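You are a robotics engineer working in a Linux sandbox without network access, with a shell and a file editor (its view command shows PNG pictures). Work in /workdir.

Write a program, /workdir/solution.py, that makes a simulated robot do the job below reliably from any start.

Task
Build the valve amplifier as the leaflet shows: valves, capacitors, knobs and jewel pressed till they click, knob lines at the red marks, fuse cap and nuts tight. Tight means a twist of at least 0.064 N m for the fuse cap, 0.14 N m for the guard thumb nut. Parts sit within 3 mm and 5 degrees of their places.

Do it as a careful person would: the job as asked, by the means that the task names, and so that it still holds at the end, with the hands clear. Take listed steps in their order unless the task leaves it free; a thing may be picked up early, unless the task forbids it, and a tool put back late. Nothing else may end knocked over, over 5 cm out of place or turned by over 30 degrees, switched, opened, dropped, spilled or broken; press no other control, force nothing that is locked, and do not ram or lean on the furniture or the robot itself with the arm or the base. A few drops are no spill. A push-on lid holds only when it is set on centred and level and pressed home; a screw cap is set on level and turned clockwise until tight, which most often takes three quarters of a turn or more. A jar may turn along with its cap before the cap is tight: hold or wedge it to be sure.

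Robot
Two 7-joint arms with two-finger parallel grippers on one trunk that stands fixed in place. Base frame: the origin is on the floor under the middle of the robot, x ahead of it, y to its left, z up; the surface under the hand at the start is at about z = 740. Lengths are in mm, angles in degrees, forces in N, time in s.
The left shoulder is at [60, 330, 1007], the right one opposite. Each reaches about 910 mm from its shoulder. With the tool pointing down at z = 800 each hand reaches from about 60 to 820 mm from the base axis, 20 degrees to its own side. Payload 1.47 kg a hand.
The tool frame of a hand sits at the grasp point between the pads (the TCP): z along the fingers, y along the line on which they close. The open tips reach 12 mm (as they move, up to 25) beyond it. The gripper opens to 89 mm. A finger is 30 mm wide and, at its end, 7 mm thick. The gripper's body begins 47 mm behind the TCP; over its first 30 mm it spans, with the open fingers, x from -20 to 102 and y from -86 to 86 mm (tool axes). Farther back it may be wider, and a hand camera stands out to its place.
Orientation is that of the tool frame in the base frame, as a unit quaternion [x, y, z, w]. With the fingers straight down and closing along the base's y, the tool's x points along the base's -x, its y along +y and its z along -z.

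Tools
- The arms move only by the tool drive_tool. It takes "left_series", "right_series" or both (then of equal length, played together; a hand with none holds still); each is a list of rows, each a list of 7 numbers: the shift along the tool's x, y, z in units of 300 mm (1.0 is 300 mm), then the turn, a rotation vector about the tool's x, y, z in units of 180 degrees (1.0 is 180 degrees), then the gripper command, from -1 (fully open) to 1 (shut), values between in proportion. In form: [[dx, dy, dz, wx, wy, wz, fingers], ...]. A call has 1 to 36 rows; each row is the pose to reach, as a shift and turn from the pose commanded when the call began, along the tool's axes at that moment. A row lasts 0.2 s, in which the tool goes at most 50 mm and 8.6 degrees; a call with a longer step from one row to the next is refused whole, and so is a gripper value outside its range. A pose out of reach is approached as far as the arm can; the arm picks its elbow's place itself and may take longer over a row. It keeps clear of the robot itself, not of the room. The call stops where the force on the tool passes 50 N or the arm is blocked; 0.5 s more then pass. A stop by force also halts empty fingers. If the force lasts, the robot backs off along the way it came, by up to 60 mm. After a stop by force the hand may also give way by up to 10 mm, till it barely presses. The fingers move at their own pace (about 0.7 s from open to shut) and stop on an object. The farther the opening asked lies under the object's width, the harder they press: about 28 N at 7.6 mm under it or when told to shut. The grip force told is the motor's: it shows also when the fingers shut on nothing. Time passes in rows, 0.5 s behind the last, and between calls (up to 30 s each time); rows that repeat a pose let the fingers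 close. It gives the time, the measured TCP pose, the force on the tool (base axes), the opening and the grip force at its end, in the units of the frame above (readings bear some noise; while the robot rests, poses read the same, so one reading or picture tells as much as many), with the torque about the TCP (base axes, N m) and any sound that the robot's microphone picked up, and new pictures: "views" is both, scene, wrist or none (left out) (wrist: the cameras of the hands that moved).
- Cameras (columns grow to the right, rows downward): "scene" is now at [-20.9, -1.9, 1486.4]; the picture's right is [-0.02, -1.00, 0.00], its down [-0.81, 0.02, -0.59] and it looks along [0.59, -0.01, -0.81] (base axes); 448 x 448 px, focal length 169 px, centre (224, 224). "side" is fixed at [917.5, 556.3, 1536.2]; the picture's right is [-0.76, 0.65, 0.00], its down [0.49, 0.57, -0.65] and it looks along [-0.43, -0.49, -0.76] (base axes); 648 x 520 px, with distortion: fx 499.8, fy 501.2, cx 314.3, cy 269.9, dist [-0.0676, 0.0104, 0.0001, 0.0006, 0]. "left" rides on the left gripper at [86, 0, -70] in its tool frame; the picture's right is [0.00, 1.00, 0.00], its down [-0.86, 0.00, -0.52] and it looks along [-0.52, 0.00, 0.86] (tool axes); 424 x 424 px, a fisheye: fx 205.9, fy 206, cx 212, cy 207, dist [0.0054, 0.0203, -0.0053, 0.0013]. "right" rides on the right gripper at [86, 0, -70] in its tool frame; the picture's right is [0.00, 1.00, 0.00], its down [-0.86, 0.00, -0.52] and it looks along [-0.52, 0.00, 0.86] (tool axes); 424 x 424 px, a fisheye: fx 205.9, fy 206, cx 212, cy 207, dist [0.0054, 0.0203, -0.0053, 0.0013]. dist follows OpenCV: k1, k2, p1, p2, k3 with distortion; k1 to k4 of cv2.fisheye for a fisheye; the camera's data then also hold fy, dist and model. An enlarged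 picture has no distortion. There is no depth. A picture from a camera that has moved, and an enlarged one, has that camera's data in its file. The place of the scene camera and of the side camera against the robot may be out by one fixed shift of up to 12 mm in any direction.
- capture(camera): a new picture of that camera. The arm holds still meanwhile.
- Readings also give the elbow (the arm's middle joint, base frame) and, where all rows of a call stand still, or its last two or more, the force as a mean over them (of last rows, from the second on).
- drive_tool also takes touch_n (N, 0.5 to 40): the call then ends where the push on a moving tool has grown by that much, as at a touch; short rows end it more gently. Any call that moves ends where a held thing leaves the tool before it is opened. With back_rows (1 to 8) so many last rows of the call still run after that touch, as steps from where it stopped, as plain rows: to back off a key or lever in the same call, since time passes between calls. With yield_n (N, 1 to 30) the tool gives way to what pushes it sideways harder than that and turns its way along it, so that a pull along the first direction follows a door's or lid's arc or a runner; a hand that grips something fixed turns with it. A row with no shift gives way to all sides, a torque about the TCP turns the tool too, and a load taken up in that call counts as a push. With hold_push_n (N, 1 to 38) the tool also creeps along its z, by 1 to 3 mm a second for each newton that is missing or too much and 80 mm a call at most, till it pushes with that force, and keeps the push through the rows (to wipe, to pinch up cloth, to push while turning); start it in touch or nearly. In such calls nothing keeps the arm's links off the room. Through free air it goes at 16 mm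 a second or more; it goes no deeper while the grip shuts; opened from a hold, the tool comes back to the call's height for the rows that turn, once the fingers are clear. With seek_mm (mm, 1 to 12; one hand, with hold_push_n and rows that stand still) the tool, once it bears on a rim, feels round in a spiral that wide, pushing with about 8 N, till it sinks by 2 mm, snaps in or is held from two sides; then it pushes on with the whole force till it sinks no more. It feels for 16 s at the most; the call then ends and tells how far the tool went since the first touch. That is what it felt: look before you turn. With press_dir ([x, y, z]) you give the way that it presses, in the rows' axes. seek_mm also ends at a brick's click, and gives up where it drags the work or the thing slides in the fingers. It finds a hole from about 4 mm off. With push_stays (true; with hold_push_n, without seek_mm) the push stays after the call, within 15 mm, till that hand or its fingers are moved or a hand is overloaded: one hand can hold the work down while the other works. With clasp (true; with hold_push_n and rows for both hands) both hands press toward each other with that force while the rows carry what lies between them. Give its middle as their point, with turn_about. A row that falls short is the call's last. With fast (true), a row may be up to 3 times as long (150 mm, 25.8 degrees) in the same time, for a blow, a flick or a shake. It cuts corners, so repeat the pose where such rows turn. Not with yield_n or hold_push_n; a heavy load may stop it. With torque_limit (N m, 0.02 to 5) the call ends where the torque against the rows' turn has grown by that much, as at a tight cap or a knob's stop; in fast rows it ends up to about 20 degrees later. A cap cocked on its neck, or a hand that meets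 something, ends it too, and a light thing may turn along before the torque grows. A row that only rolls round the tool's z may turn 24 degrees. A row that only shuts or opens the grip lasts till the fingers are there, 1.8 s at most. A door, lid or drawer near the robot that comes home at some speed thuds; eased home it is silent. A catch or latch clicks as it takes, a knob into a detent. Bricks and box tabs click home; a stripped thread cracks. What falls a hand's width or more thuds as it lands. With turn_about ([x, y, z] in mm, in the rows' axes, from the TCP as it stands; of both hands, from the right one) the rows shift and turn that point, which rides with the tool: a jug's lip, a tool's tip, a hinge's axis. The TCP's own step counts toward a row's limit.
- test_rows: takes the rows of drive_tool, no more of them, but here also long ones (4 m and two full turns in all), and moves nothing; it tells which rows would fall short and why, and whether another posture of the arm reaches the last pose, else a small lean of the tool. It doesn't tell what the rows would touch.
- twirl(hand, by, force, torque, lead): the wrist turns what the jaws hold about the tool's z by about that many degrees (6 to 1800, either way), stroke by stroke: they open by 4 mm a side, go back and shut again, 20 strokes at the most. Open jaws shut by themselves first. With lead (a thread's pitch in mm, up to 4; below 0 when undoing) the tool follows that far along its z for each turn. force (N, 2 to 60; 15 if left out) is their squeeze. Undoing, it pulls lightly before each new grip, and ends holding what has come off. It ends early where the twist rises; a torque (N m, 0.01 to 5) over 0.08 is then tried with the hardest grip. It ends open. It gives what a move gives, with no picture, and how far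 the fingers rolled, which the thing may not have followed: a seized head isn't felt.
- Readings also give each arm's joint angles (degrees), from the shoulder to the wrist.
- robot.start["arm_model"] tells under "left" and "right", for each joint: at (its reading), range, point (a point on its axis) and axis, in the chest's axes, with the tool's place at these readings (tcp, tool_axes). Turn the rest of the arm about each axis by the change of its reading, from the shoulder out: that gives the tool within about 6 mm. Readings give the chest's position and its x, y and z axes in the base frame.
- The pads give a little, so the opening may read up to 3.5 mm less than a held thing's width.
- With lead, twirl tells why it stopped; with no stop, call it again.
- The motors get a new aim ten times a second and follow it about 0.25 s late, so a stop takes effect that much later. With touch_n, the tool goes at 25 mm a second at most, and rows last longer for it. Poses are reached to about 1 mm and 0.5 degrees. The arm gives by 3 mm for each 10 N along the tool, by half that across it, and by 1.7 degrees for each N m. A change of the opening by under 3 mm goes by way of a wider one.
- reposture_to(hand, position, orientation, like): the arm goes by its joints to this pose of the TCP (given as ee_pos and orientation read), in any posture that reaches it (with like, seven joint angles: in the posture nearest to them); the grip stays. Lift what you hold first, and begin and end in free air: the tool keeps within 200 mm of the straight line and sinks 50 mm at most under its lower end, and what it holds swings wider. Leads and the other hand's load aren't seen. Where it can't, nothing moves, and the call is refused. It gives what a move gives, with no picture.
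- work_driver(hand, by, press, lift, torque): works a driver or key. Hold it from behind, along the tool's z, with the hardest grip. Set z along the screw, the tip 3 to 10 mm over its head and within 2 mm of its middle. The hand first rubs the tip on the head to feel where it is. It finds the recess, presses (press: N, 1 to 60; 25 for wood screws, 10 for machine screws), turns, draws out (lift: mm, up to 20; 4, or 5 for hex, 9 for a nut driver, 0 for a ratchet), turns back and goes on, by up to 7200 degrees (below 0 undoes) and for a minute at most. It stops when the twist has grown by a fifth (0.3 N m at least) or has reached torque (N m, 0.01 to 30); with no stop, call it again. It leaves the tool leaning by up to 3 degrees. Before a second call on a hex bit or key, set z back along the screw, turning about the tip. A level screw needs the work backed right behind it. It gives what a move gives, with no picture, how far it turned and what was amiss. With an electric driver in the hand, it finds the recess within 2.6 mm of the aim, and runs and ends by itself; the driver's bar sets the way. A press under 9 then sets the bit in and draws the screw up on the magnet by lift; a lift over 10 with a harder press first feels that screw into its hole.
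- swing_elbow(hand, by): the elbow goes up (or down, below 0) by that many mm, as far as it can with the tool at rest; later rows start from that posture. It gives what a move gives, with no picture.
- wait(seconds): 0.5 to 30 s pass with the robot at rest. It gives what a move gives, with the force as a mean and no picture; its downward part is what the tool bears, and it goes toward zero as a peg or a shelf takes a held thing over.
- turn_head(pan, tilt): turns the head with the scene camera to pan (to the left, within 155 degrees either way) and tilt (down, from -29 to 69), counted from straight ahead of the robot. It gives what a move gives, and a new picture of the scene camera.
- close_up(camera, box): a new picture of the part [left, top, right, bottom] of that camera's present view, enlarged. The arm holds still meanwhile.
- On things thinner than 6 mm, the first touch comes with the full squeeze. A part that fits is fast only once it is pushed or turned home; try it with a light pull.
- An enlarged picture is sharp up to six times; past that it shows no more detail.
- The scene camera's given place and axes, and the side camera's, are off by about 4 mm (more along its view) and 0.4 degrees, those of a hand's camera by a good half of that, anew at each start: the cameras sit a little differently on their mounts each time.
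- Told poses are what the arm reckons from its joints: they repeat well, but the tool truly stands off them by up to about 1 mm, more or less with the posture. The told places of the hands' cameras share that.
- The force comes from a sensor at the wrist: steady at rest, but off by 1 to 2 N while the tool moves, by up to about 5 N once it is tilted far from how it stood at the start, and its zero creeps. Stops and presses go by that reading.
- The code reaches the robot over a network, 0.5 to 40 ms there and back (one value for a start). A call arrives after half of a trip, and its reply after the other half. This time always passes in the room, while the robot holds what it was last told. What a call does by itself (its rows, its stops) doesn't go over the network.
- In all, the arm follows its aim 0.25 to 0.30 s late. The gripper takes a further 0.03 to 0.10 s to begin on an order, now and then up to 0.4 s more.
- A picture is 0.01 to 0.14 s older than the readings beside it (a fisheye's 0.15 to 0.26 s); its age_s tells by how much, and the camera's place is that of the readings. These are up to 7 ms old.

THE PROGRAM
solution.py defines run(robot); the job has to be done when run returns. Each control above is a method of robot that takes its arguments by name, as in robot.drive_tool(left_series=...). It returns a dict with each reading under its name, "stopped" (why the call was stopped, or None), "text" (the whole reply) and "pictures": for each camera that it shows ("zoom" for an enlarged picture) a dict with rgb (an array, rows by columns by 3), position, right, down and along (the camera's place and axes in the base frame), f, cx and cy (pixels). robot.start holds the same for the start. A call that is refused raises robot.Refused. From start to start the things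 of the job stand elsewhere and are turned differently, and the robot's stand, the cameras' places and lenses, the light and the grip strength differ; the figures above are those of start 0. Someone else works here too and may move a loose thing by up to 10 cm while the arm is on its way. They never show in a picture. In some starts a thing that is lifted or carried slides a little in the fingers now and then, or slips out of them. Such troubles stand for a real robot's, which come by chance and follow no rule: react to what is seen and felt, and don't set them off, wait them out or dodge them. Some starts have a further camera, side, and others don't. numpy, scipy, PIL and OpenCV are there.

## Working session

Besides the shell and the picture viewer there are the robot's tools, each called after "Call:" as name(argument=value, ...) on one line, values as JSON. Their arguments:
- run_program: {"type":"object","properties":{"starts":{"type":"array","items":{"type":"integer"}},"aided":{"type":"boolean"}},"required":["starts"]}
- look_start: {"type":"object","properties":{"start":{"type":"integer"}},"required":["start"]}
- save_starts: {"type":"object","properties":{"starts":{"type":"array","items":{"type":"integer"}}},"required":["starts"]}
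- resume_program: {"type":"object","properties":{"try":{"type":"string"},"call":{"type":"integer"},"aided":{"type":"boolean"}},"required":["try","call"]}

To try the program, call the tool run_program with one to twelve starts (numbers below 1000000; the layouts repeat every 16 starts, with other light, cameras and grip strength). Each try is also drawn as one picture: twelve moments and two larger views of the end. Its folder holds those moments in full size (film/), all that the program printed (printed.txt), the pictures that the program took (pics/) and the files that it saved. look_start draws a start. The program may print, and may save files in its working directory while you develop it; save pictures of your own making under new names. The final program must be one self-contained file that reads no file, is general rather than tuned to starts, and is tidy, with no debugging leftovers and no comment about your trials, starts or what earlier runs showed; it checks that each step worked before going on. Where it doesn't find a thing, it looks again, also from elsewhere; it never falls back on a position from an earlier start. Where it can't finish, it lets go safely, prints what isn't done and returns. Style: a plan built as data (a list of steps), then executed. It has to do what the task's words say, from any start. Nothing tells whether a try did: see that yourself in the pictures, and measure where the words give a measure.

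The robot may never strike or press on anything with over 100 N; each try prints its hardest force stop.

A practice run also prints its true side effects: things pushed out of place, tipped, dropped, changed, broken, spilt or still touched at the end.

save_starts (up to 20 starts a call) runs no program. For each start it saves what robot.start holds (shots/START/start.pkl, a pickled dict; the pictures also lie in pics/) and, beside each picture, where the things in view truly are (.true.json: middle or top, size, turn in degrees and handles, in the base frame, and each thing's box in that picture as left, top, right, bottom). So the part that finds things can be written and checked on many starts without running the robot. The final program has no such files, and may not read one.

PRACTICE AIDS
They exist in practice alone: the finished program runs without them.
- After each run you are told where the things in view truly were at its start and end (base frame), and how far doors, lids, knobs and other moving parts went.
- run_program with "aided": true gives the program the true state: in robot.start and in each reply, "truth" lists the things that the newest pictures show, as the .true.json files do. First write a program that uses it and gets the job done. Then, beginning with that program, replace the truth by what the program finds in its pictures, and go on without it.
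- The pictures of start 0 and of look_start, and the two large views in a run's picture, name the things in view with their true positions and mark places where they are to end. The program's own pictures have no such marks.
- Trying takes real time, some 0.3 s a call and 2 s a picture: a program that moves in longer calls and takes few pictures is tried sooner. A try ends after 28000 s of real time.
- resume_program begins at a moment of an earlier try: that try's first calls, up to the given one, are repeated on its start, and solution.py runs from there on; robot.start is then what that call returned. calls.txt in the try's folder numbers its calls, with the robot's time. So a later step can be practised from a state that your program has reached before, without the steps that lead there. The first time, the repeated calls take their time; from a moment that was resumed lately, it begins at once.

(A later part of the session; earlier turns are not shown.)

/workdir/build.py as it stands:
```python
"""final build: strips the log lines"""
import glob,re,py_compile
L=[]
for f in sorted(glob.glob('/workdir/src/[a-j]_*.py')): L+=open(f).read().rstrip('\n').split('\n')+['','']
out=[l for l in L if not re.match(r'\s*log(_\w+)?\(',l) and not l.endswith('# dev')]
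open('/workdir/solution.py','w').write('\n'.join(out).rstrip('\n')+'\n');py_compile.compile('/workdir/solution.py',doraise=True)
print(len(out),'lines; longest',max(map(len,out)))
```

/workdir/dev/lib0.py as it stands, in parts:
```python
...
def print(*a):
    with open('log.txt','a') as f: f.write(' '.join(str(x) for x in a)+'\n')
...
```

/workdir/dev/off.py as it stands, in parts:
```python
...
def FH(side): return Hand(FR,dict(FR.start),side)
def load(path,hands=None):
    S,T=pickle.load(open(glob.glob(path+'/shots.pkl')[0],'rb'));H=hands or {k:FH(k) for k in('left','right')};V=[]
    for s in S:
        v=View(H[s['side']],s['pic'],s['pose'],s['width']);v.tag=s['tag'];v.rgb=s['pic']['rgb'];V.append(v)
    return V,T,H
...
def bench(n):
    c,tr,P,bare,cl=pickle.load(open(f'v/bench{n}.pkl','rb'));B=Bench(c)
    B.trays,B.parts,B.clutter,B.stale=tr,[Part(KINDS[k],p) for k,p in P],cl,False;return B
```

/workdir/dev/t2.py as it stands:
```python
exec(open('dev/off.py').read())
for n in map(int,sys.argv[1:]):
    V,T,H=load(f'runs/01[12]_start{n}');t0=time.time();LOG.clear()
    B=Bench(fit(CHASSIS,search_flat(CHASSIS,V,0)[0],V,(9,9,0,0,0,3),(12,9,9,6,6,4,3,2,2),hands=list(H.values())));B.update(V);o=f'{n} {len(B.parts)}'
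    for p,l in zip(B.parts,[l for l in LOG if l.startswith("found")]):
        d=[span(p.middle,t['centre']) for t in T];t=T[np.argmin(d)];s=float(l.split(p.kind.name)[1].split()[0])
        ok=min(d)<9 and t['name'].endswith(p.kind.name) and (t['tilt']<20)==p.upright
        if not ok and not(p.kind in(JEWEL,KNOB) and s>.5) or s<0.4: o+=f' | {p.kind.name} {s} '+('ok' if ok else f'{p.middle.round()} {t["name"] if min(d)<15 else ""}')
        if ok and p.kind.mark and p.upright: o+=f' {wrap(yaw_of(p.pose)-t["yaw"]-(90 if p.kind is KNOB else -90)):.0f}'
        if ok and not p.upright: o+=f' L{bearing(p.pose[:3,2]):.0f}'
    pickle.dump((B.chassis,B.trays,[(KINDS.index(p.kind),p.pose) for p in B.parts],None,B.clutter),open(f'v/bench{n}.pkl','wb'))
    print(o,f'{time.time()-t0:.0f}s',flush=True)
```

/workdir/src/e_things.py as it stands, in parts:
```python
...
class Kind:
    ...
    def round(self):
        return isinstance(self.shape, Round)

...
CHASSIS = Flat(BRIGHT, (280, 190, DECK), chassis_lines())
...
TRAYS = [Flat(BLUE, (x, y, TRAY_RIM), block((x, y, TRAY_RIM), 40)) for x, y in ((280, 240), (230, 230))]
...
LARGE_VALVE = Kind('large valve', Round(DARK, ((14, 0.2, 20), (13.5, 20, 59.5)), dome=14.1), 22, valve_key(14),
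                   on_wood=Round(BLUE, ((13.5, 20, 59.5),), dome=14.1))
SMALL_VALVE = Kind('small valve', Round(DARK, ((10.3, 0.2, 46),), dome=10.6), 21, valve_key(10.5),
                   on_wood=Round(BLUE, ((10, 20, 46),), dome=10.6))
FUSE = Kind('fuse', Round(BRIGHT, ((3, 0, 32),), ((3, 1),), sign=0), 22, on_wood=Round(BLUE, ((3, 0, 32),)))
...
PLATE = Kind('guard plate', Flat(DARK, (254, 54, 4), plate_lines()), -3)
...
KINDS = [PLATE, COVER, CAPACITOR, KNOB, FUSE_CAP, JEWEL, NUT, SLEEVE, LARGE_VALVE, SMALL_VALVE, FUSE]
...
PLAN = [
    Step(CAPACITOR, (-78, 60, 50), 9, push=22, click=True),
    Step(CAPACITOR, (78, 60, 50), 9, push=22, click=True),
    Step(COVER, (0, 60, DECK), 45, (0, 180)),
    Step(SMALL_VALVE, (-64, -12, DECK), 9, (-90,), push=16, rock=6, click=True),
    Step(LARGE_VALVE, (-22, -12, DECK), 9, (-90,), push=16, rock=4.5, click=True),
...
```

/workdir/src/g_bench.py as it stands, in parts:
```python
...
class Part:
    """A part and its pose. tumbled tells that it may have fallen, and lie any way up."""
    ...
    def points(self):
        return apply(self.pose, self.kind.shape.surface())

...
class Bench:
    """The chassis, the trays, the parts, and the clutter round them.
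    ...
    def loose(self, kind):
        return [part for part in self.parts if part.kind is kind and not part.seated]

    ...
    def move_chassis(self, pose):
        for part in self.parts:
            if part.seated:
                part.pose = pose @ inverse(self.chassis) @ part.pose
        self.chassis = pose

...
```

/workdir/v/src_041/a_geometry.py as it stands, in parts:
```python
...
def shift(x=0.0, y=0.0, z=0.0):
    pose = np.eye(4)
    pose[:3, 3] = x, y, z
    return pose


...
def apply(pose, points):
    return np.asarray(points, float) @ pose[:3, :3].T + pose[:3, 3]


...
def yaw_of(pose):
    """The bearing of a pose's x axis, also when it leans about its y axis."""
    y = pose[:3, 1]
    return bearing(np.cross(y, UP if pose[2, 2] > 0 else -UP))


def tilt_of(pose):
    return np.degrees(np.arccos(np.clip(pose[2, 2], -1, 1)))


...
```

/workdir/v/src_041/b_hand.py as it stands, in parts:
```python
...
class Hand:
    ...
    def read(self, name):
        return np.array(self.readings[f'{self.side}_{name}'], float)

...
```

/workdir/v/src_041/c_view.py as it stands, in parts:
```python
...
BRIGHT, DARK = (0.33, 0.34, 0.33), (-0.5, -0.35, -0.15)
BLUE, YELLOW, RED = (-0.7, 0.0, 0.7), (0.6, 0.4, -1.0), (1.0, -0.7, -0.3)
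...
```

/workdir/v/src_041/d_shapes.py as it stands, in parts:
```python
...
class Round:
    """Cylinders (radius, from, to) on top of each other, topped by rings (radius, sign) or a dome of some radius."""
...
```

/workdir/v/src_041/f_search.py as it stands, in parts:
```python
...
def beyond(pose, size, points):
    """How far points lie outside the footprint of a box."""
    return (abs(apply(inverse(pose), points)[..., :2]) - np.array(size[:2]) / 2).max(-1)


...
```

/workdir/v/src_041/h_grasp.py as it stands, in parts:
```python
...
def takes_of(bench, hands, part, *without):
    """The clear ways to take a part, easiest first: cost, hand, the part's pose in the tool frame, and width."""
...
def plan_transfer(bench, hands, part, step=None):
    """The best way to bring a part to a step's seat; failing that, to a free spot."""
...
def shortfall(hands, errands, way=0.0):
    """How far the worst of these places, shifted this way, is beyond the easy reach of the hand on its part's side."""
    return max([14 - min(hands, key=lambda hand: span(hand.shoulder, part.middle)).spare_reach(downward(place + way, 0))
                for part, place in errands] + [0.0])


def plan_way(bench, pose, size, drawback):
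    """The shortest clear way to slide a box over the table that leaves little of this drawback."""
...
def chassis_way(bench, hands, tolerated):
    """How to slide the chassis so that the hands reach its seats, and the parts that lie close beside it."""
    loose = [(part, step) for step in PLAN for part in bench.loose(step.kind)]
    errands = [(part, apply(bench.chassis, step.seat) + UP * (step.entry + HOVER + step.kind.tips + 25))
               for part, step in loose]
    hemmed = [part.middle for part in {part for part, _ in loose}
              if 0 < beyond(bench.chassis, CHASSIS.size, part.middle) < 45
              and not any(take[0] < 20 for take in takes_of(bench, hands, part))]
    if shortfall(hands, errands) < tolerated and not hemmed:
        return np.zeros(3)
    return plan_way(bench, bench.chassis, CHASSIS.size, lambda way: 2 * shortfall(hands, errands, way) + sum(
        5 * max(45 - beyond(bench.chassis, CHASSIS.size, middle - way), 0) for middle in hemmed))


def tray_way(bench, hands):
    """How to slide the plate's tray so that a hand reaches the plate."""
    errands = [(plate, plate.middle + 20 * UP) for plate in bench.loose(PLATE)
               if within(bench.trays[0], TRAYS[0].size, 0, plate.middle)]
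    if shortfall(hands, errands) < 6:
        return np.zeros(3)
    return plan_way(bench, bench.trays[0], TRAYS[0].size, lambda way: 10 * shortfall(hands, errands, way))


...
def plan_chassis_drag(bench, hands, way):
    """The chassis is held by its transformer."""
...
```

View /workdir/v/a97.png

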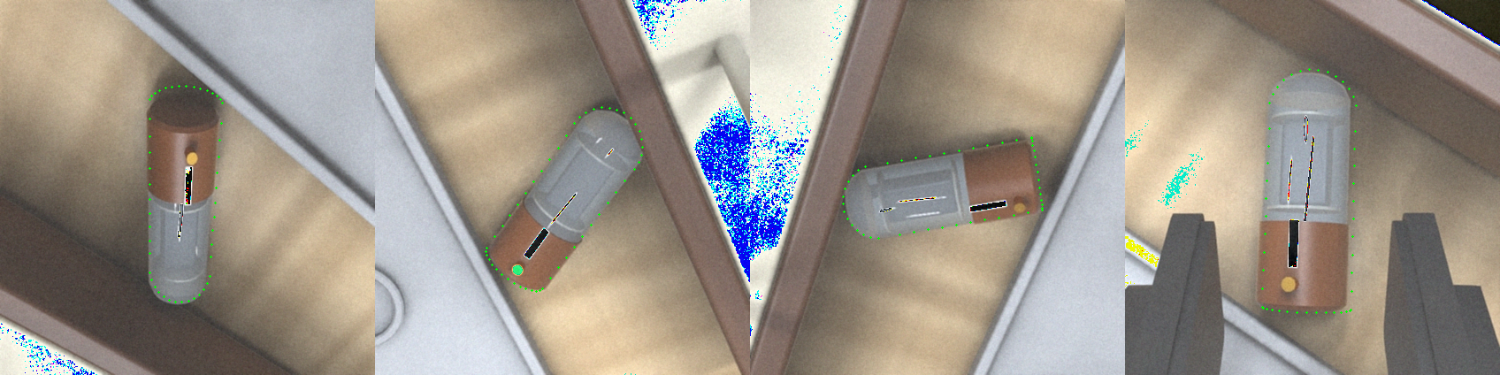

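```bash
cd /workdir && grep -n "BLUE" src/c_view.py src/a_geometry.py; sed -n 1,12p src/c_view.py; python3 - <<'E'
p='src/e_things.py';s=open(p).read()
s=s.replace("on_wood=Round(BLUE, ((13.5, 20, 59.5),), dome=14.1)","on_wood=Round(GLASS, ((13.5, 20, 59.5),), dome=14.1)")
s=s.replace("on_wood=Round(BLUE, ((10, 20, 46),), dome=10.6)","on_wood=Round(GLASS, ((10.3, 20, 46),), dome=10.6)")
open(p,'w').write(s)
E
cat dev/t43.py | head -40; cat dev/t6.py | head -40
```

```text
src/c_view.py:4:BLUE, YELLOW, RED = (-0.7, 0.0, 0.7), (0.6, 0.4, -1.0), (1.0, -0.7, -0.3)
# ---------------------------------------------------------------- pictures

BRIGHT, DARK = (0.33, 0.34, 0.33), (-0.5, -0.35, -0.15)
BLUE, YELLOW, RED = (-0.7, 0.0, 0.7), (0.6, 0.4, -1.0), (1.0, -0.7, -0.3)


def sample(image, pixels):
    if not pixels.size:
        return np.zeros(pixels.shape[:-1] + image.shape[2:])
    flat = pixels.reshape(-1, pixels.shape[-2], 2).astype(np.float32)
    found = cv2.remap(image, flat, None, cv2.INTER_LINEAR, borderMode=cv2.BORDER_REPLICATE)
    return found.reshape(pixels.shape[:-1] + image.shape[2:])
# chains of transfers for fallen parts at random places
exec(open('/workdir/dev/off.py').read())
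H=[FH('right'),FH('left')];rng=np.random.default_rng(int(sys.argv[1]));N=int(sys.argv[2])
for it in range(N):
    n=int(rng.integers(16,32));B=bench(n);way=chassis_way(B,H,6);B.chassis=shift(*way)@B.chassis
    k=int(rng.choice([0,3,4,7,8,9,10,12,15,15]));st=PLAN[k]
    for s in PLAN[:k]:
        if B.loose(s.kind): p=B.loose(s.kind)[0];p.seated=True;p.pose=B.seat(s)
    if not B.loose(st.kind): continue
    p=B.loose(st.kind)[0];sh=st.kind.shape;room=B.free()
    while True:
        xy=np.array([rng.uniform(330,740),rng.uniform(-450,450),0.]);c=cell_of(xy)
        if room[c]>max(sh.size)/2+3: break
    inv=st.kind.foot and not st.kind.tall and rng.random()<.5
    p.pose=shift(*xy[:2],TABLE+sh.size[2])@turn(y=180) if inv else lying(sh,xy+UP*(TABLE+sh.size[0]/2),rng.uniform(0,360))
    o=f'{n} {st.kind.name} {"inv" if inv else "lie"} {xy[:2].round()}:';t0=time.time()
    for j in range(7):
        if (way:=chassis_way(B,H,25)).any(): plan_chassis_drag(B,H,way);B.move_chassis(shift(*way)@B.chassis);o+=f' drag{way[:2]}'
        T=plan_transfer(B,H,p,st)
        if not T:
            q=blocker_of(B,H,p)
            if q: q.pose=plan_transfer(B,H,q).goal;o+=f'(clear {q.kind.name})';continue
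            o+=' FAIL';break
        tool=p.pose@inverse(T.grip);put=T.goal@inverse(T.grip)
        o+=f' {T.hand.side[0]}L{180-tilt_of(tool):.0f}b{T.hand.bend(tool):.0f}/L{180-tilt_of(put):.0f}b{T.hand.bend(put):.0f} c{T.cost:.0f} t{tilt_of(T.goal):.0f}@{T.goal[:2,3].round()}'
        p.pose=T.goal
        if T.to_seat: o+=' OK';break
    else: o+=' LOOP'
    print(o,f'{time.time()-t0:.0f}s',flush=True)
exec(open('dev/off.py').read())
H=[FH('right'),FH('left')]
for n in map(int,sys.argv[1:]):
    B=bench(n);t0=time.time();o=f'{n}';way=chassis_way(B,H,6)
    if way.any():
        h,tool,w=plan_chassis_drag(B,H,way);room=B.free(within(B.chassis,CHASSIS.size,3));B.chassis=shift(*way)@B.chassis
        gap=room[cell_of(apply(B.chassis,box_points((280,190,0),10)))].min()
        o+=f' pull {way[:2]} {h.side[0]} w{w} lean{180-tilt_of(tool):.0f} gap {gap:.0f} again {chassis_way(B,H,25)}'
    o+='\n    '
    for st in PLAN:
        if not B.loose(st.kind): o+=' MISSING';continue
        p=min(B.loose(st.kind),key=lambda p:p.middle[0]);o+=' '+''.join(w[0] for w in st.kind.name.split())+':'
        if st.kind is PLATE and (way:=tray_way(B,H)).any(): plan_tray_drag(B,H,way);B.trays[0]=shift(*way)@B.trays[0];p.pose=shift(*way)@p.pose;o+=f'[tray {way[:2]}]'
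        for k in range(5):
            T=plan_transfer(B,H,p,st)
            if not T:
                q=blocker_of(B,H,p)
                if q: q.pose=plan_transfer(B,H,q).goal;o+=f'(clear {q.kind.name})';continue
                o+=f'FAIL{p.middle[:2].round()}';p.seated=True;p.pose=B.seat(st);break
            lean=180-tilt_of(p.pose@inverse(T.grip))
            o+=('' if T.hand.sign*p.middle[1]>0 else 'X')+(f'L{lean:.0f}/' if lean>1 else '')+f'{T.cost:.0f}'+('' if T.to_seat else '>')
            p.pose=T.goal
            if T.to_seat: p.seated=True;break
    print(o,f'{time.time()-t0:.0f}s',flush=True)
```

```bash
cd /workdir && python3 - <<'E'
p='src/c_view.py';s=open(p).read()
s=s.replace("BRIGHT, DARK = (0.33, 0.34, 0.33), (-0.5, -0.35, -0.15)","BRIGHT, DARK, GLASS = (0.33, 0.34, 0.33), (-0.5, -0.35, -0.15), (-1.4, 1.0, 0.4)")
open(p,'w').write(s)
E
mkdir -p v/benchbak && cp v/bench*.pkl v/benchbak/
(OMP_NUM_THREADS=1 python3 dev/t2.py $(seq 16 31) > v/reg1.txt 2>&1 &) ; sleep 3
cat > dev/t56.py <<'E'
exec(open('/workdir/dev/rp.py').read())
def loadb(f):
    ch,trays,parts,cl=pickle.load(open(f,'rb'));B=Bench(ch);B.trays=trays;B.clutter=cl;B.parts=[Part(KINDS[k],p,s) for k,p,s in parts];return B
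for f in 'v/b100_931.pkl','v/b100_1020.pkl':
    B=loadb(f);p=B.loose(PLATE)[0];print(p.middle,yaw_of(p.pose),tilt_of(p.pose),[apply(p.pose,(x,0,0)).round() for x in (-127,0,127)],len(takes_of(B,H,p)))
    print('beyond',beyond(B.chassis,CHASSIS.size,p.middle),beyond(B.chassis,CHASSIS.size,p.points()).min(),[beyond(B.trays[0],TRAYS[0].size,apply(p.pose,(0,y,0))) for y in (-34,0,34)])
    way=chassis_way(B,H,25);print('way',way)
    if way.any(): print(plan_chassis_drag(B,H,way)[0].side);B.move_chassis(shift(*way)@B.chassis)
    print([(round(t[0]),t[1].side) for t in takes_of(B,H,p)]);T=plan_transfer(B,H,p,PLAN[14]);print(T and (T.to_seat,T.cost,T.grip[:3,3]))
    B.chassis=shift(-200,0,0)@B.chassis;B.parts=[p];print([(round(t[0]),t[1].side) for t in takes_of(B,H,p)])
E
OMP_NUM_THREADS=1 python3 dev/t56.py; sed -n 80,205p src/b_hand.py
```

```text
[637.61 130.74 750.44] 142.26915859575766 4.864854310623779 [array([738.,  54., 742.]), array([638., 131., 748.]), array([537., 208., 755.])] 0
beyond 58.662804624606366 3.044469917265957 [np.float64(-2.3725444606018584), np.float64(24.448566477529596), np.float64(51.26967741566102)]
way [0. 0. 0.]
[]
None
[(15, 'left')]
[637.48 130.65 750.15] 142.30748167404272 4.669512307686217 [array([738.,  54., 742.]), array([637., 131., 748.]), array([537., 208., 755.])] 0
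beyond 58.685418691377464 3.1121688042253197 [np.float64(-2.461302008684072), np.float64(24.367582373996044), np.float64(51.19646675667619)]
way [0. 0. 0.]
[]
None
[(17, 'left')]

    def call(self, control, **arguments):
        reply = getattr(self.robot, control)(**arguments)
        self.readings.update(reply)
        self.sounds += [line for line in reply['text'].splitlines() if line.startswith('heard')]
        log_call(self, control, arguments, reply)
        if self.dropped:
            raise Trouble(f'the {self.load.kind.name} slipped out of the fingers')
        return reply

    def wrist(self, pose):
        """Where the wrist's centre lies at this tool pose."""
        axis = pose[:3, 2]
        flange = pose[:3, 3] - 247 * axis
        out = heading(bearing(flange - self.shoulder))
        return flange - 76 * unit(out - axis * (out @ axis))

    def spare_reach(self, pose):
        return UPPER_ARM + FOREARM - np.linalg.norm(self.wrist(pose) - self.shoulder)

    def bend(self, pose):
        """About what the last joint but one reads at this tool pose, with the elbow up."""
        out = self.wrist(pose) - self.shoulder
        far = np.linalg.norm(out)
        fold = np.arccos(np.clip((FOREARM ** 2 + far ** 2 - UPPER_ARM ** 2) / (2 * FOREARM * far), -1, 1))
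        lean = np.arctan2(pose[:3, 2] @ heading(bearing(out)), -pose[2, 2])
        return 77 + np.degrees(np.arcsin(out[2] / far) - fold - lean)

    def roll(self, pose):
        """About what the last joint reads at this tool pose, counted counterclockwise from above."""
        axis = pose[:3, 2]
        out = pose[:3, 3] - 247 * axis - self.wrist(pose)
        return np.degrees(np.arctan2(-np.cross(out, pose[:3, 0]) @ axis, out @ pose[:3, 0]))

    def drive(self, steps, **options):
        """Plays poses given in the tool's frame. Tells why it stopped, if it did."""
        fingers = float(1 - 2 * np.clip(self.opening, 0, OPEN) / OPEN)
        rows = [[*(step[:3, 3] / 300).tolist(), *(turn_of(step) / 180).tolist(), fingers] for step in steps]
        return self.call('drive_tool', **{self.side + '_series': rows}, **options)['stopped']

    def move(self, goal, step=40.0, rest=0, **options):
        """Goes along a straight line. Tells why it stopped, if it did."""
        way = inverse(self.pose) @ goal
        count = int(max(np.linalg.norm(way[:3, 3]) / step, np.linalg.norm(turn_of(way)) / 7.5)) + 1
        count = min(count, 36 - rest)
        steps = [shift(*way[:3, 3] * k / count) @ turn(*turn_of(way) * k / count) for k in range(1, count + 1)]
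        return self.drive(steps + [way] * rest, **options)

    def go(self, goal, step=40.0, rest=0, **options):
        """Goes along a straight line through free air."""
        if self.move(goal, step, rest, **options) and np.linalg.norm((goal - self.pose)[:3, 3]) > 3:
            raise Trouble(f'the {self.side} hand was stopped on its way')

    def nudge(self, way, step=10.0, rest=0, **options):
        """Shifts the tool's aim by this much in the base frame, also while the tool bears on something."""
        return self.move(shift(*way) @ self.pose, step, rest, **options)

    def spin(self, angle, step, rest=0, **options):
        """Rolls the tool clockwise round its axis, by less than half a turn. Tells why it stopped, if it did."""
        count = int(abs(angle) / step) + 1
        return self.drive([turn(z=angle * min(k / count, 1)) for k in range(1, count + rest + 1)], **options)

    def set_opening(self, opening):
        self.opening = opening
        self.drive([np.eye(4)] * 2)

    def drawn_in(self, pose):
        """This pose, shifted toward the shoulder till the arm reaches it."""
        inward = heading(bearing(self.shoulder - pose[:3, 3]))
        poses = (shift(*inward * k) @ pose for k in range(0, 400, 3))
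        return next((near for near in poses if self.spare_reach(near) > 8), pose)

    def headroom(self, pose):
        """How far this pose is to be lifted for the gripper and its load to pass over all that is on the table."""
        lowest = apply(pose, gripper_corners(20))[:, 2].min()
        if self.load:
            lowest = min(lowest, apply(pose @ self.grip, self.load.kind.shape.surface())[:, 2].min())
        return max(CLEAR - lowest, 0)

    def above(self, pose):
        return self.drawn_in(shift(z=self.headroom(pose)) @ pose)

    def rise(self):
        """Goes straight up, or as nearly so as the arm's reach allows."""
        pose = self.pose
        if (lift := self.headroom(pose)) > 8:
            heights = np.linspace(0, lift, int(lift / 25) + 2)[1:]
            self.drive([inverse(pose) @ self.drawn_in(shift(z=z) @ pose) for z in heights])

    def reposture(self, goal):
        """Goes to a pose by the joints, with the elbow up. Tells whether the arm found a way there."""
        swing = -self.sign * bearing(self.wrist(goal) - self.shoulder)
        try:
            self.call('reposture_to', hand=self.side, position=goal[:3, 3].tolist(),
                      orientation=Rotation.from_matrix(goal[:3, :3]).as_quat().tolist(),
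                      like=np.array([swing, 0, 0, 100, 0, self.bend(goal), self.sign * self.roll(goal)]).tolist())
        except self.robot.Refused:
            log('REFUSED', goal[:3, 3], traceback.format_exc().splitlines()[-1])
            return False
        return True

    def travel(self, goal):
        """Goes to the place above a pose, by way of the height where nothing is in the way."""
        goal = self.above(goal)
        self.rise()
        way = inverse(self.pose) @ goal
        far = np.linalg.norm(way[:3, 3]) > 120 or np.linalg.norm(turn_of(way)) > 35
        if (far or abs(self.roll(goal) - self.roll(self.pose)) > 90) and not self.reposture(goal):
            for end in self.pose, goal:
                self.reposture(self.above(downward(end[:3, 3], yaw_of(end))))
            self.reposture(goal)
        self.go(goal, rest=1)

    def picture(self, middle, radius):
        """An enlarged picture of the ball of this radius round a point."""
        pose = self.pose
        ray = apply(inverse(pose @ self.camera), middle)
        off_axis = np.arccos(ray[2] / np.linalg.norm(ray))
        bent = off_axis * (1 + sum(k * off_axis ** (2 * n + 2) for n, k in enumerate(FISHEYE_K)))
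        half = np.clip(FISHEYE_F * np.arctan(radius / np.linalg.norm(ray)), 35, 150)
        centre = np.clip(FISHEYE_CENTRE + FISHEYE_F * bent * unit(ray[:2]), half, 424 - half)
        reply = self.robot.close_up(camera=self.side, box=[round(v) for v in (*(centre - half), *(centre + half))])
        log_picture(self, reply, pose)
        return View(self, reply['pictures']['zoom'], pose, self.width)
```

```bash
cd /workdir && python3 - <<'E'
p='src/h_grasp.py';s=open(p).read()
old=s[s.index("    hemmed = [part.middle for part in {part"):s.index("def tray_way")]
new='''    berths = {part: 45 if part.kind.round else 100 for part, _ in loose}
    hemmed = [part for part, berth in berths.items() if 0 < beyond(bench.chassis, CHASSIS.size, part.middle) < berth
              and not any(take[0] < 20 for take in takes_of(bench, hands, part))]
    if shortfall(hands, errands) < tolerated and not hemmed:
        return np.zeros(3)
    return plan_way(bench, bench.chassis, CHASSIS.size, lambda way: 2 * shortfall(hands, errands, way) + sum(
        5 * max(berths[part] - beyond(bench.chassis, CHASSIS.size, part.middle - way), 0) for part in hemmed))


'''
s=s.replace(old,new);open(p,'w').write(s)
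E
OMP_NUM_THREADS=1 python3 dev/t56.py; cat > dev/t57.py <<'E'
exec(open('dev/off.py').read())
H=[FH('right'),FH('left')]
for n in range(16,32):
    B=bench(n);print(n,[(p.kind.name[:5],round(beyond(B.chassis,CHASSIS.size,p.middle)),[round(t[0]) for t in takes_of(B,H,p)[:1]]) for p in B.parts if not p.kind.round])
E
OMP_NUM_THREADS=1 python3 dev/t57.py; cat v/reg1.txt
```

```text
[637.61 130.74 750.44] 142.26915859575766 4.864854310623779 [array([738.,  54., 742.]), array([638., 131., 748.]), array([537., 208., 755.])] 0
beyond 58.662804624606366 3.044469917265957 [np.float64(-2.3725444606018584), np.float64(24.448566477529596), np.float64(51.26967741566102)]
way [-30 -40   0]
right
[(15, 'left')]
(True, np.float64(17.050642651491547), array([-0.15, -0.19, 23.76]))
[(15, 'left')]
[637.48 130.65 750.15] 142.30748167404272 4.669512307686217 [array([738.,  54., 742.]), array([637., 131., 748.]), array([537., 208., 755.])] 0
beyond 58.685418691377464 3.1121688042253197 [np.float64(-2.461302008684072), np.float64(24.367582373996044), np.float64(51.19646675667619)]
way [-30 -40   0]
right
[(17, 'left')]
(True, np.float64(19.233612621228055), array([-0.15, -0.18, 23.76]))
[(17, 'left')]
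16 [('guard', 206, [5]), ('trans', 182, [2])]
17 [('guard', 175, [5]), ('trans', 158, [6])]
18 [('guard', 125, [6]), ('trans', 247, [2])]
19 [('guard', 204, [5]), ('trans', 264, [2])]
20 [('guard', 285, []), ('trans', 315, [3])]
21 [('guard', 198, []), ('trans', 298, [3])]
22 [('guard', 163, [5]), ('trans', 202, [2])]
23 [('guard', 236, [6]), ('trans', 119, [2])]
24 [('guard', 152, [8]), ('trans', 200, [2])]
25 [('guard', 245, [5]), ('trans', 118, [2])]
26 [('guard', 260, [6]), ('trans', 317, [3])]
27 [('guard', 203, []), ('trans', 269, [3])]
28 [('guard', 275, [5]), ('trans', 311, [2])]
29 [('guard', 210, [7]), ('trans', 247, [2])]
30 [('guard', 222, []), ('trans', 293, [2])]
31 [('guard', 139, [5]), ('trans', 280, [8])]
16 17 1 1 -1 -1 2 -2 24s
```

```bash
cd /workdir && OMP_NUM_THREADS=1 python3 dev/t2.py 31 30 29 28 27 26 25 > v/reg2.txt 2>&1; while ! grep -q '^24 ' v/reg1.txt; do sleep 2; done; pkill -f t2.py; cat v/reg1.txt v/reg2.txt
```

```text
16 17 1 1 -1 -1 2 -2 24s
17 17 1 -0 -0 2 L121 42s
18 17 0 1 -2 -4 0 51s
19 17 -1 1 0 0 5 -0 30s
20 17 -2 1 -0 2 0 1 30s
21 17 -0 -0 -1 -3 0 28s
22 17 -1 1 2 0 -0 L24 47s
23 17 -1 0 1 -0 0 0 L6 34s
24 17 1 0 -2 3 -1 26s
31 17 1 -1 -0 1 1 32s
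30 17 0 0 29 -1 -1 28s
29 17 0 -0 -1 0 0 L59 39s
28 17 -1 -1 -2 1 L-15 L-9 L11 63s
27 17 -0 -0 -1 -0 -2 26s
26 17 1 -1 -10 2 -1 26s
25 17 1 -1 -1 2 4 24s
```

```bash
cd /workdir && python3 build.py && python3 -c "
import ast;s=open('solution.py').read();ast.parse(s);print(len(s.splitlines()),max(map(len,s.splitlines())),'log(' in s, '# dev' in s)" && python3 -c "import solution" && (python3 -m pyflakes solution.py 2>/dev/null | head); cp solution.py v/final_042.py && cp -r src v/src_042 && diff v/final_041.py solution.py
```

```text
1835 lines; longest 120
1833 120 True False
311c311
< BRIGHT, DARK = (0.33, 0.34, 0.33), (-0.5, -0.35, -0.15)
---
> BRIGHT, DARK, GLASS = (0.33, 0.34, 0.33), (-0.5, -0.35, -0.15), (-1.4, 1.0, 0.4)
689c689
<                    on_wood=Round(BLUE, ((13.5, 20, 59.5),), dome=14.1))
---
>                    on_wood=Round(GLASS, ((13.5, 20, 59.5),), dome=14.1))
691c691
<                    on_wood=Round(BLUE, ((10, 20, 46),), dome=10.6))
---
>                    on_wood=Round(GLASS, ((10.3, 20, 46),), dome=10.6))
904a905,913
>     @property
>     def outlines(self):
>         """What may show of the part. Lying on the bare table, it can differ from the wood in colour alone."""
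>         on_table = self.lying and self.middle[2] - self.kind.shape.size[0] / 2 < TABLE + TRAY_FLOOR / 2
>         return [self.kind.shape] + [self.kind.on_wood] * bool(on_table and self.kind.on_wood)
> 
>     def shown(self, pose, views):
>         return max(support(outline, pose, views) for outline in self.outlines)
> 
918c927,928
<         poses = [fit(shape, pose, views, (5, 5, 0.15, 0, 0, 8 * free), windows) for pose in poses]
---
>         poses = [fit(outline, pose, views, (5, 5, 0.15, 0, 0, 8 * free), windows)
>                  for outline, pose in product(self.outlines, poses)]
921,922c931,932
<         pose = max(poses, key=lambda pose: support(shape, pose, views) + self.foot_shown(pose, views))
<         found = support(shape, pose, views)
---
>         pose = max(poses, key=lambda pose: self.shown(pose, views) + self.foot_shown(pose, views))
>         found = self.shown(pose, views)
1302,1303c1312,1313
<     hemmed = [part.middle for part in {part for part, _ in loose}
<               if 0 < beyond(bench.chassis, CHASSIS.size, part.middle) < 45
---
>     berths = {part: 45 if part.kind.round else 100 for part, _ in loose}
>     hemmed = [part for part, berth in berths.items() if 0 < beyond(bench.chassis, CHASSIS.size, part.middle) < berth
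1308c1318
<         5 * max(45 - beyond(bench.chassis, CHASSIS.size, middle - way), 0) for middle in hemmed))
---
>         5 * max(berths[part] - beyond(bench.chassis, CHASSIS.size, part.middle - way), 0) for part in hemmed))
1600c1610
<             if support(shape, part.pose, views[-1:]) < 0.2 and part.refit(views[-1:], CLOSE, 0.4) < 0.4:
---
>             if part.shown(part.pose, views[-1:]) < 0.2 and part.refit(views[-1:], CLOSE, 0.4) < 0.4:
```

```bash
cd /workdir && grep -n "log(" solution.py; grep -n "log(" v/final_041.py
```

```text
331:        self.colours = cv2.GaussianBlur(np.log(picture['rgb'].astype(np.float32) + 10), (0, 0), 0.8)
331:        self.colours = cv2.GaussianBlur(np.log(picture['rgb'].astype(np.float32) + 10), (0, 0), 0.8)
```

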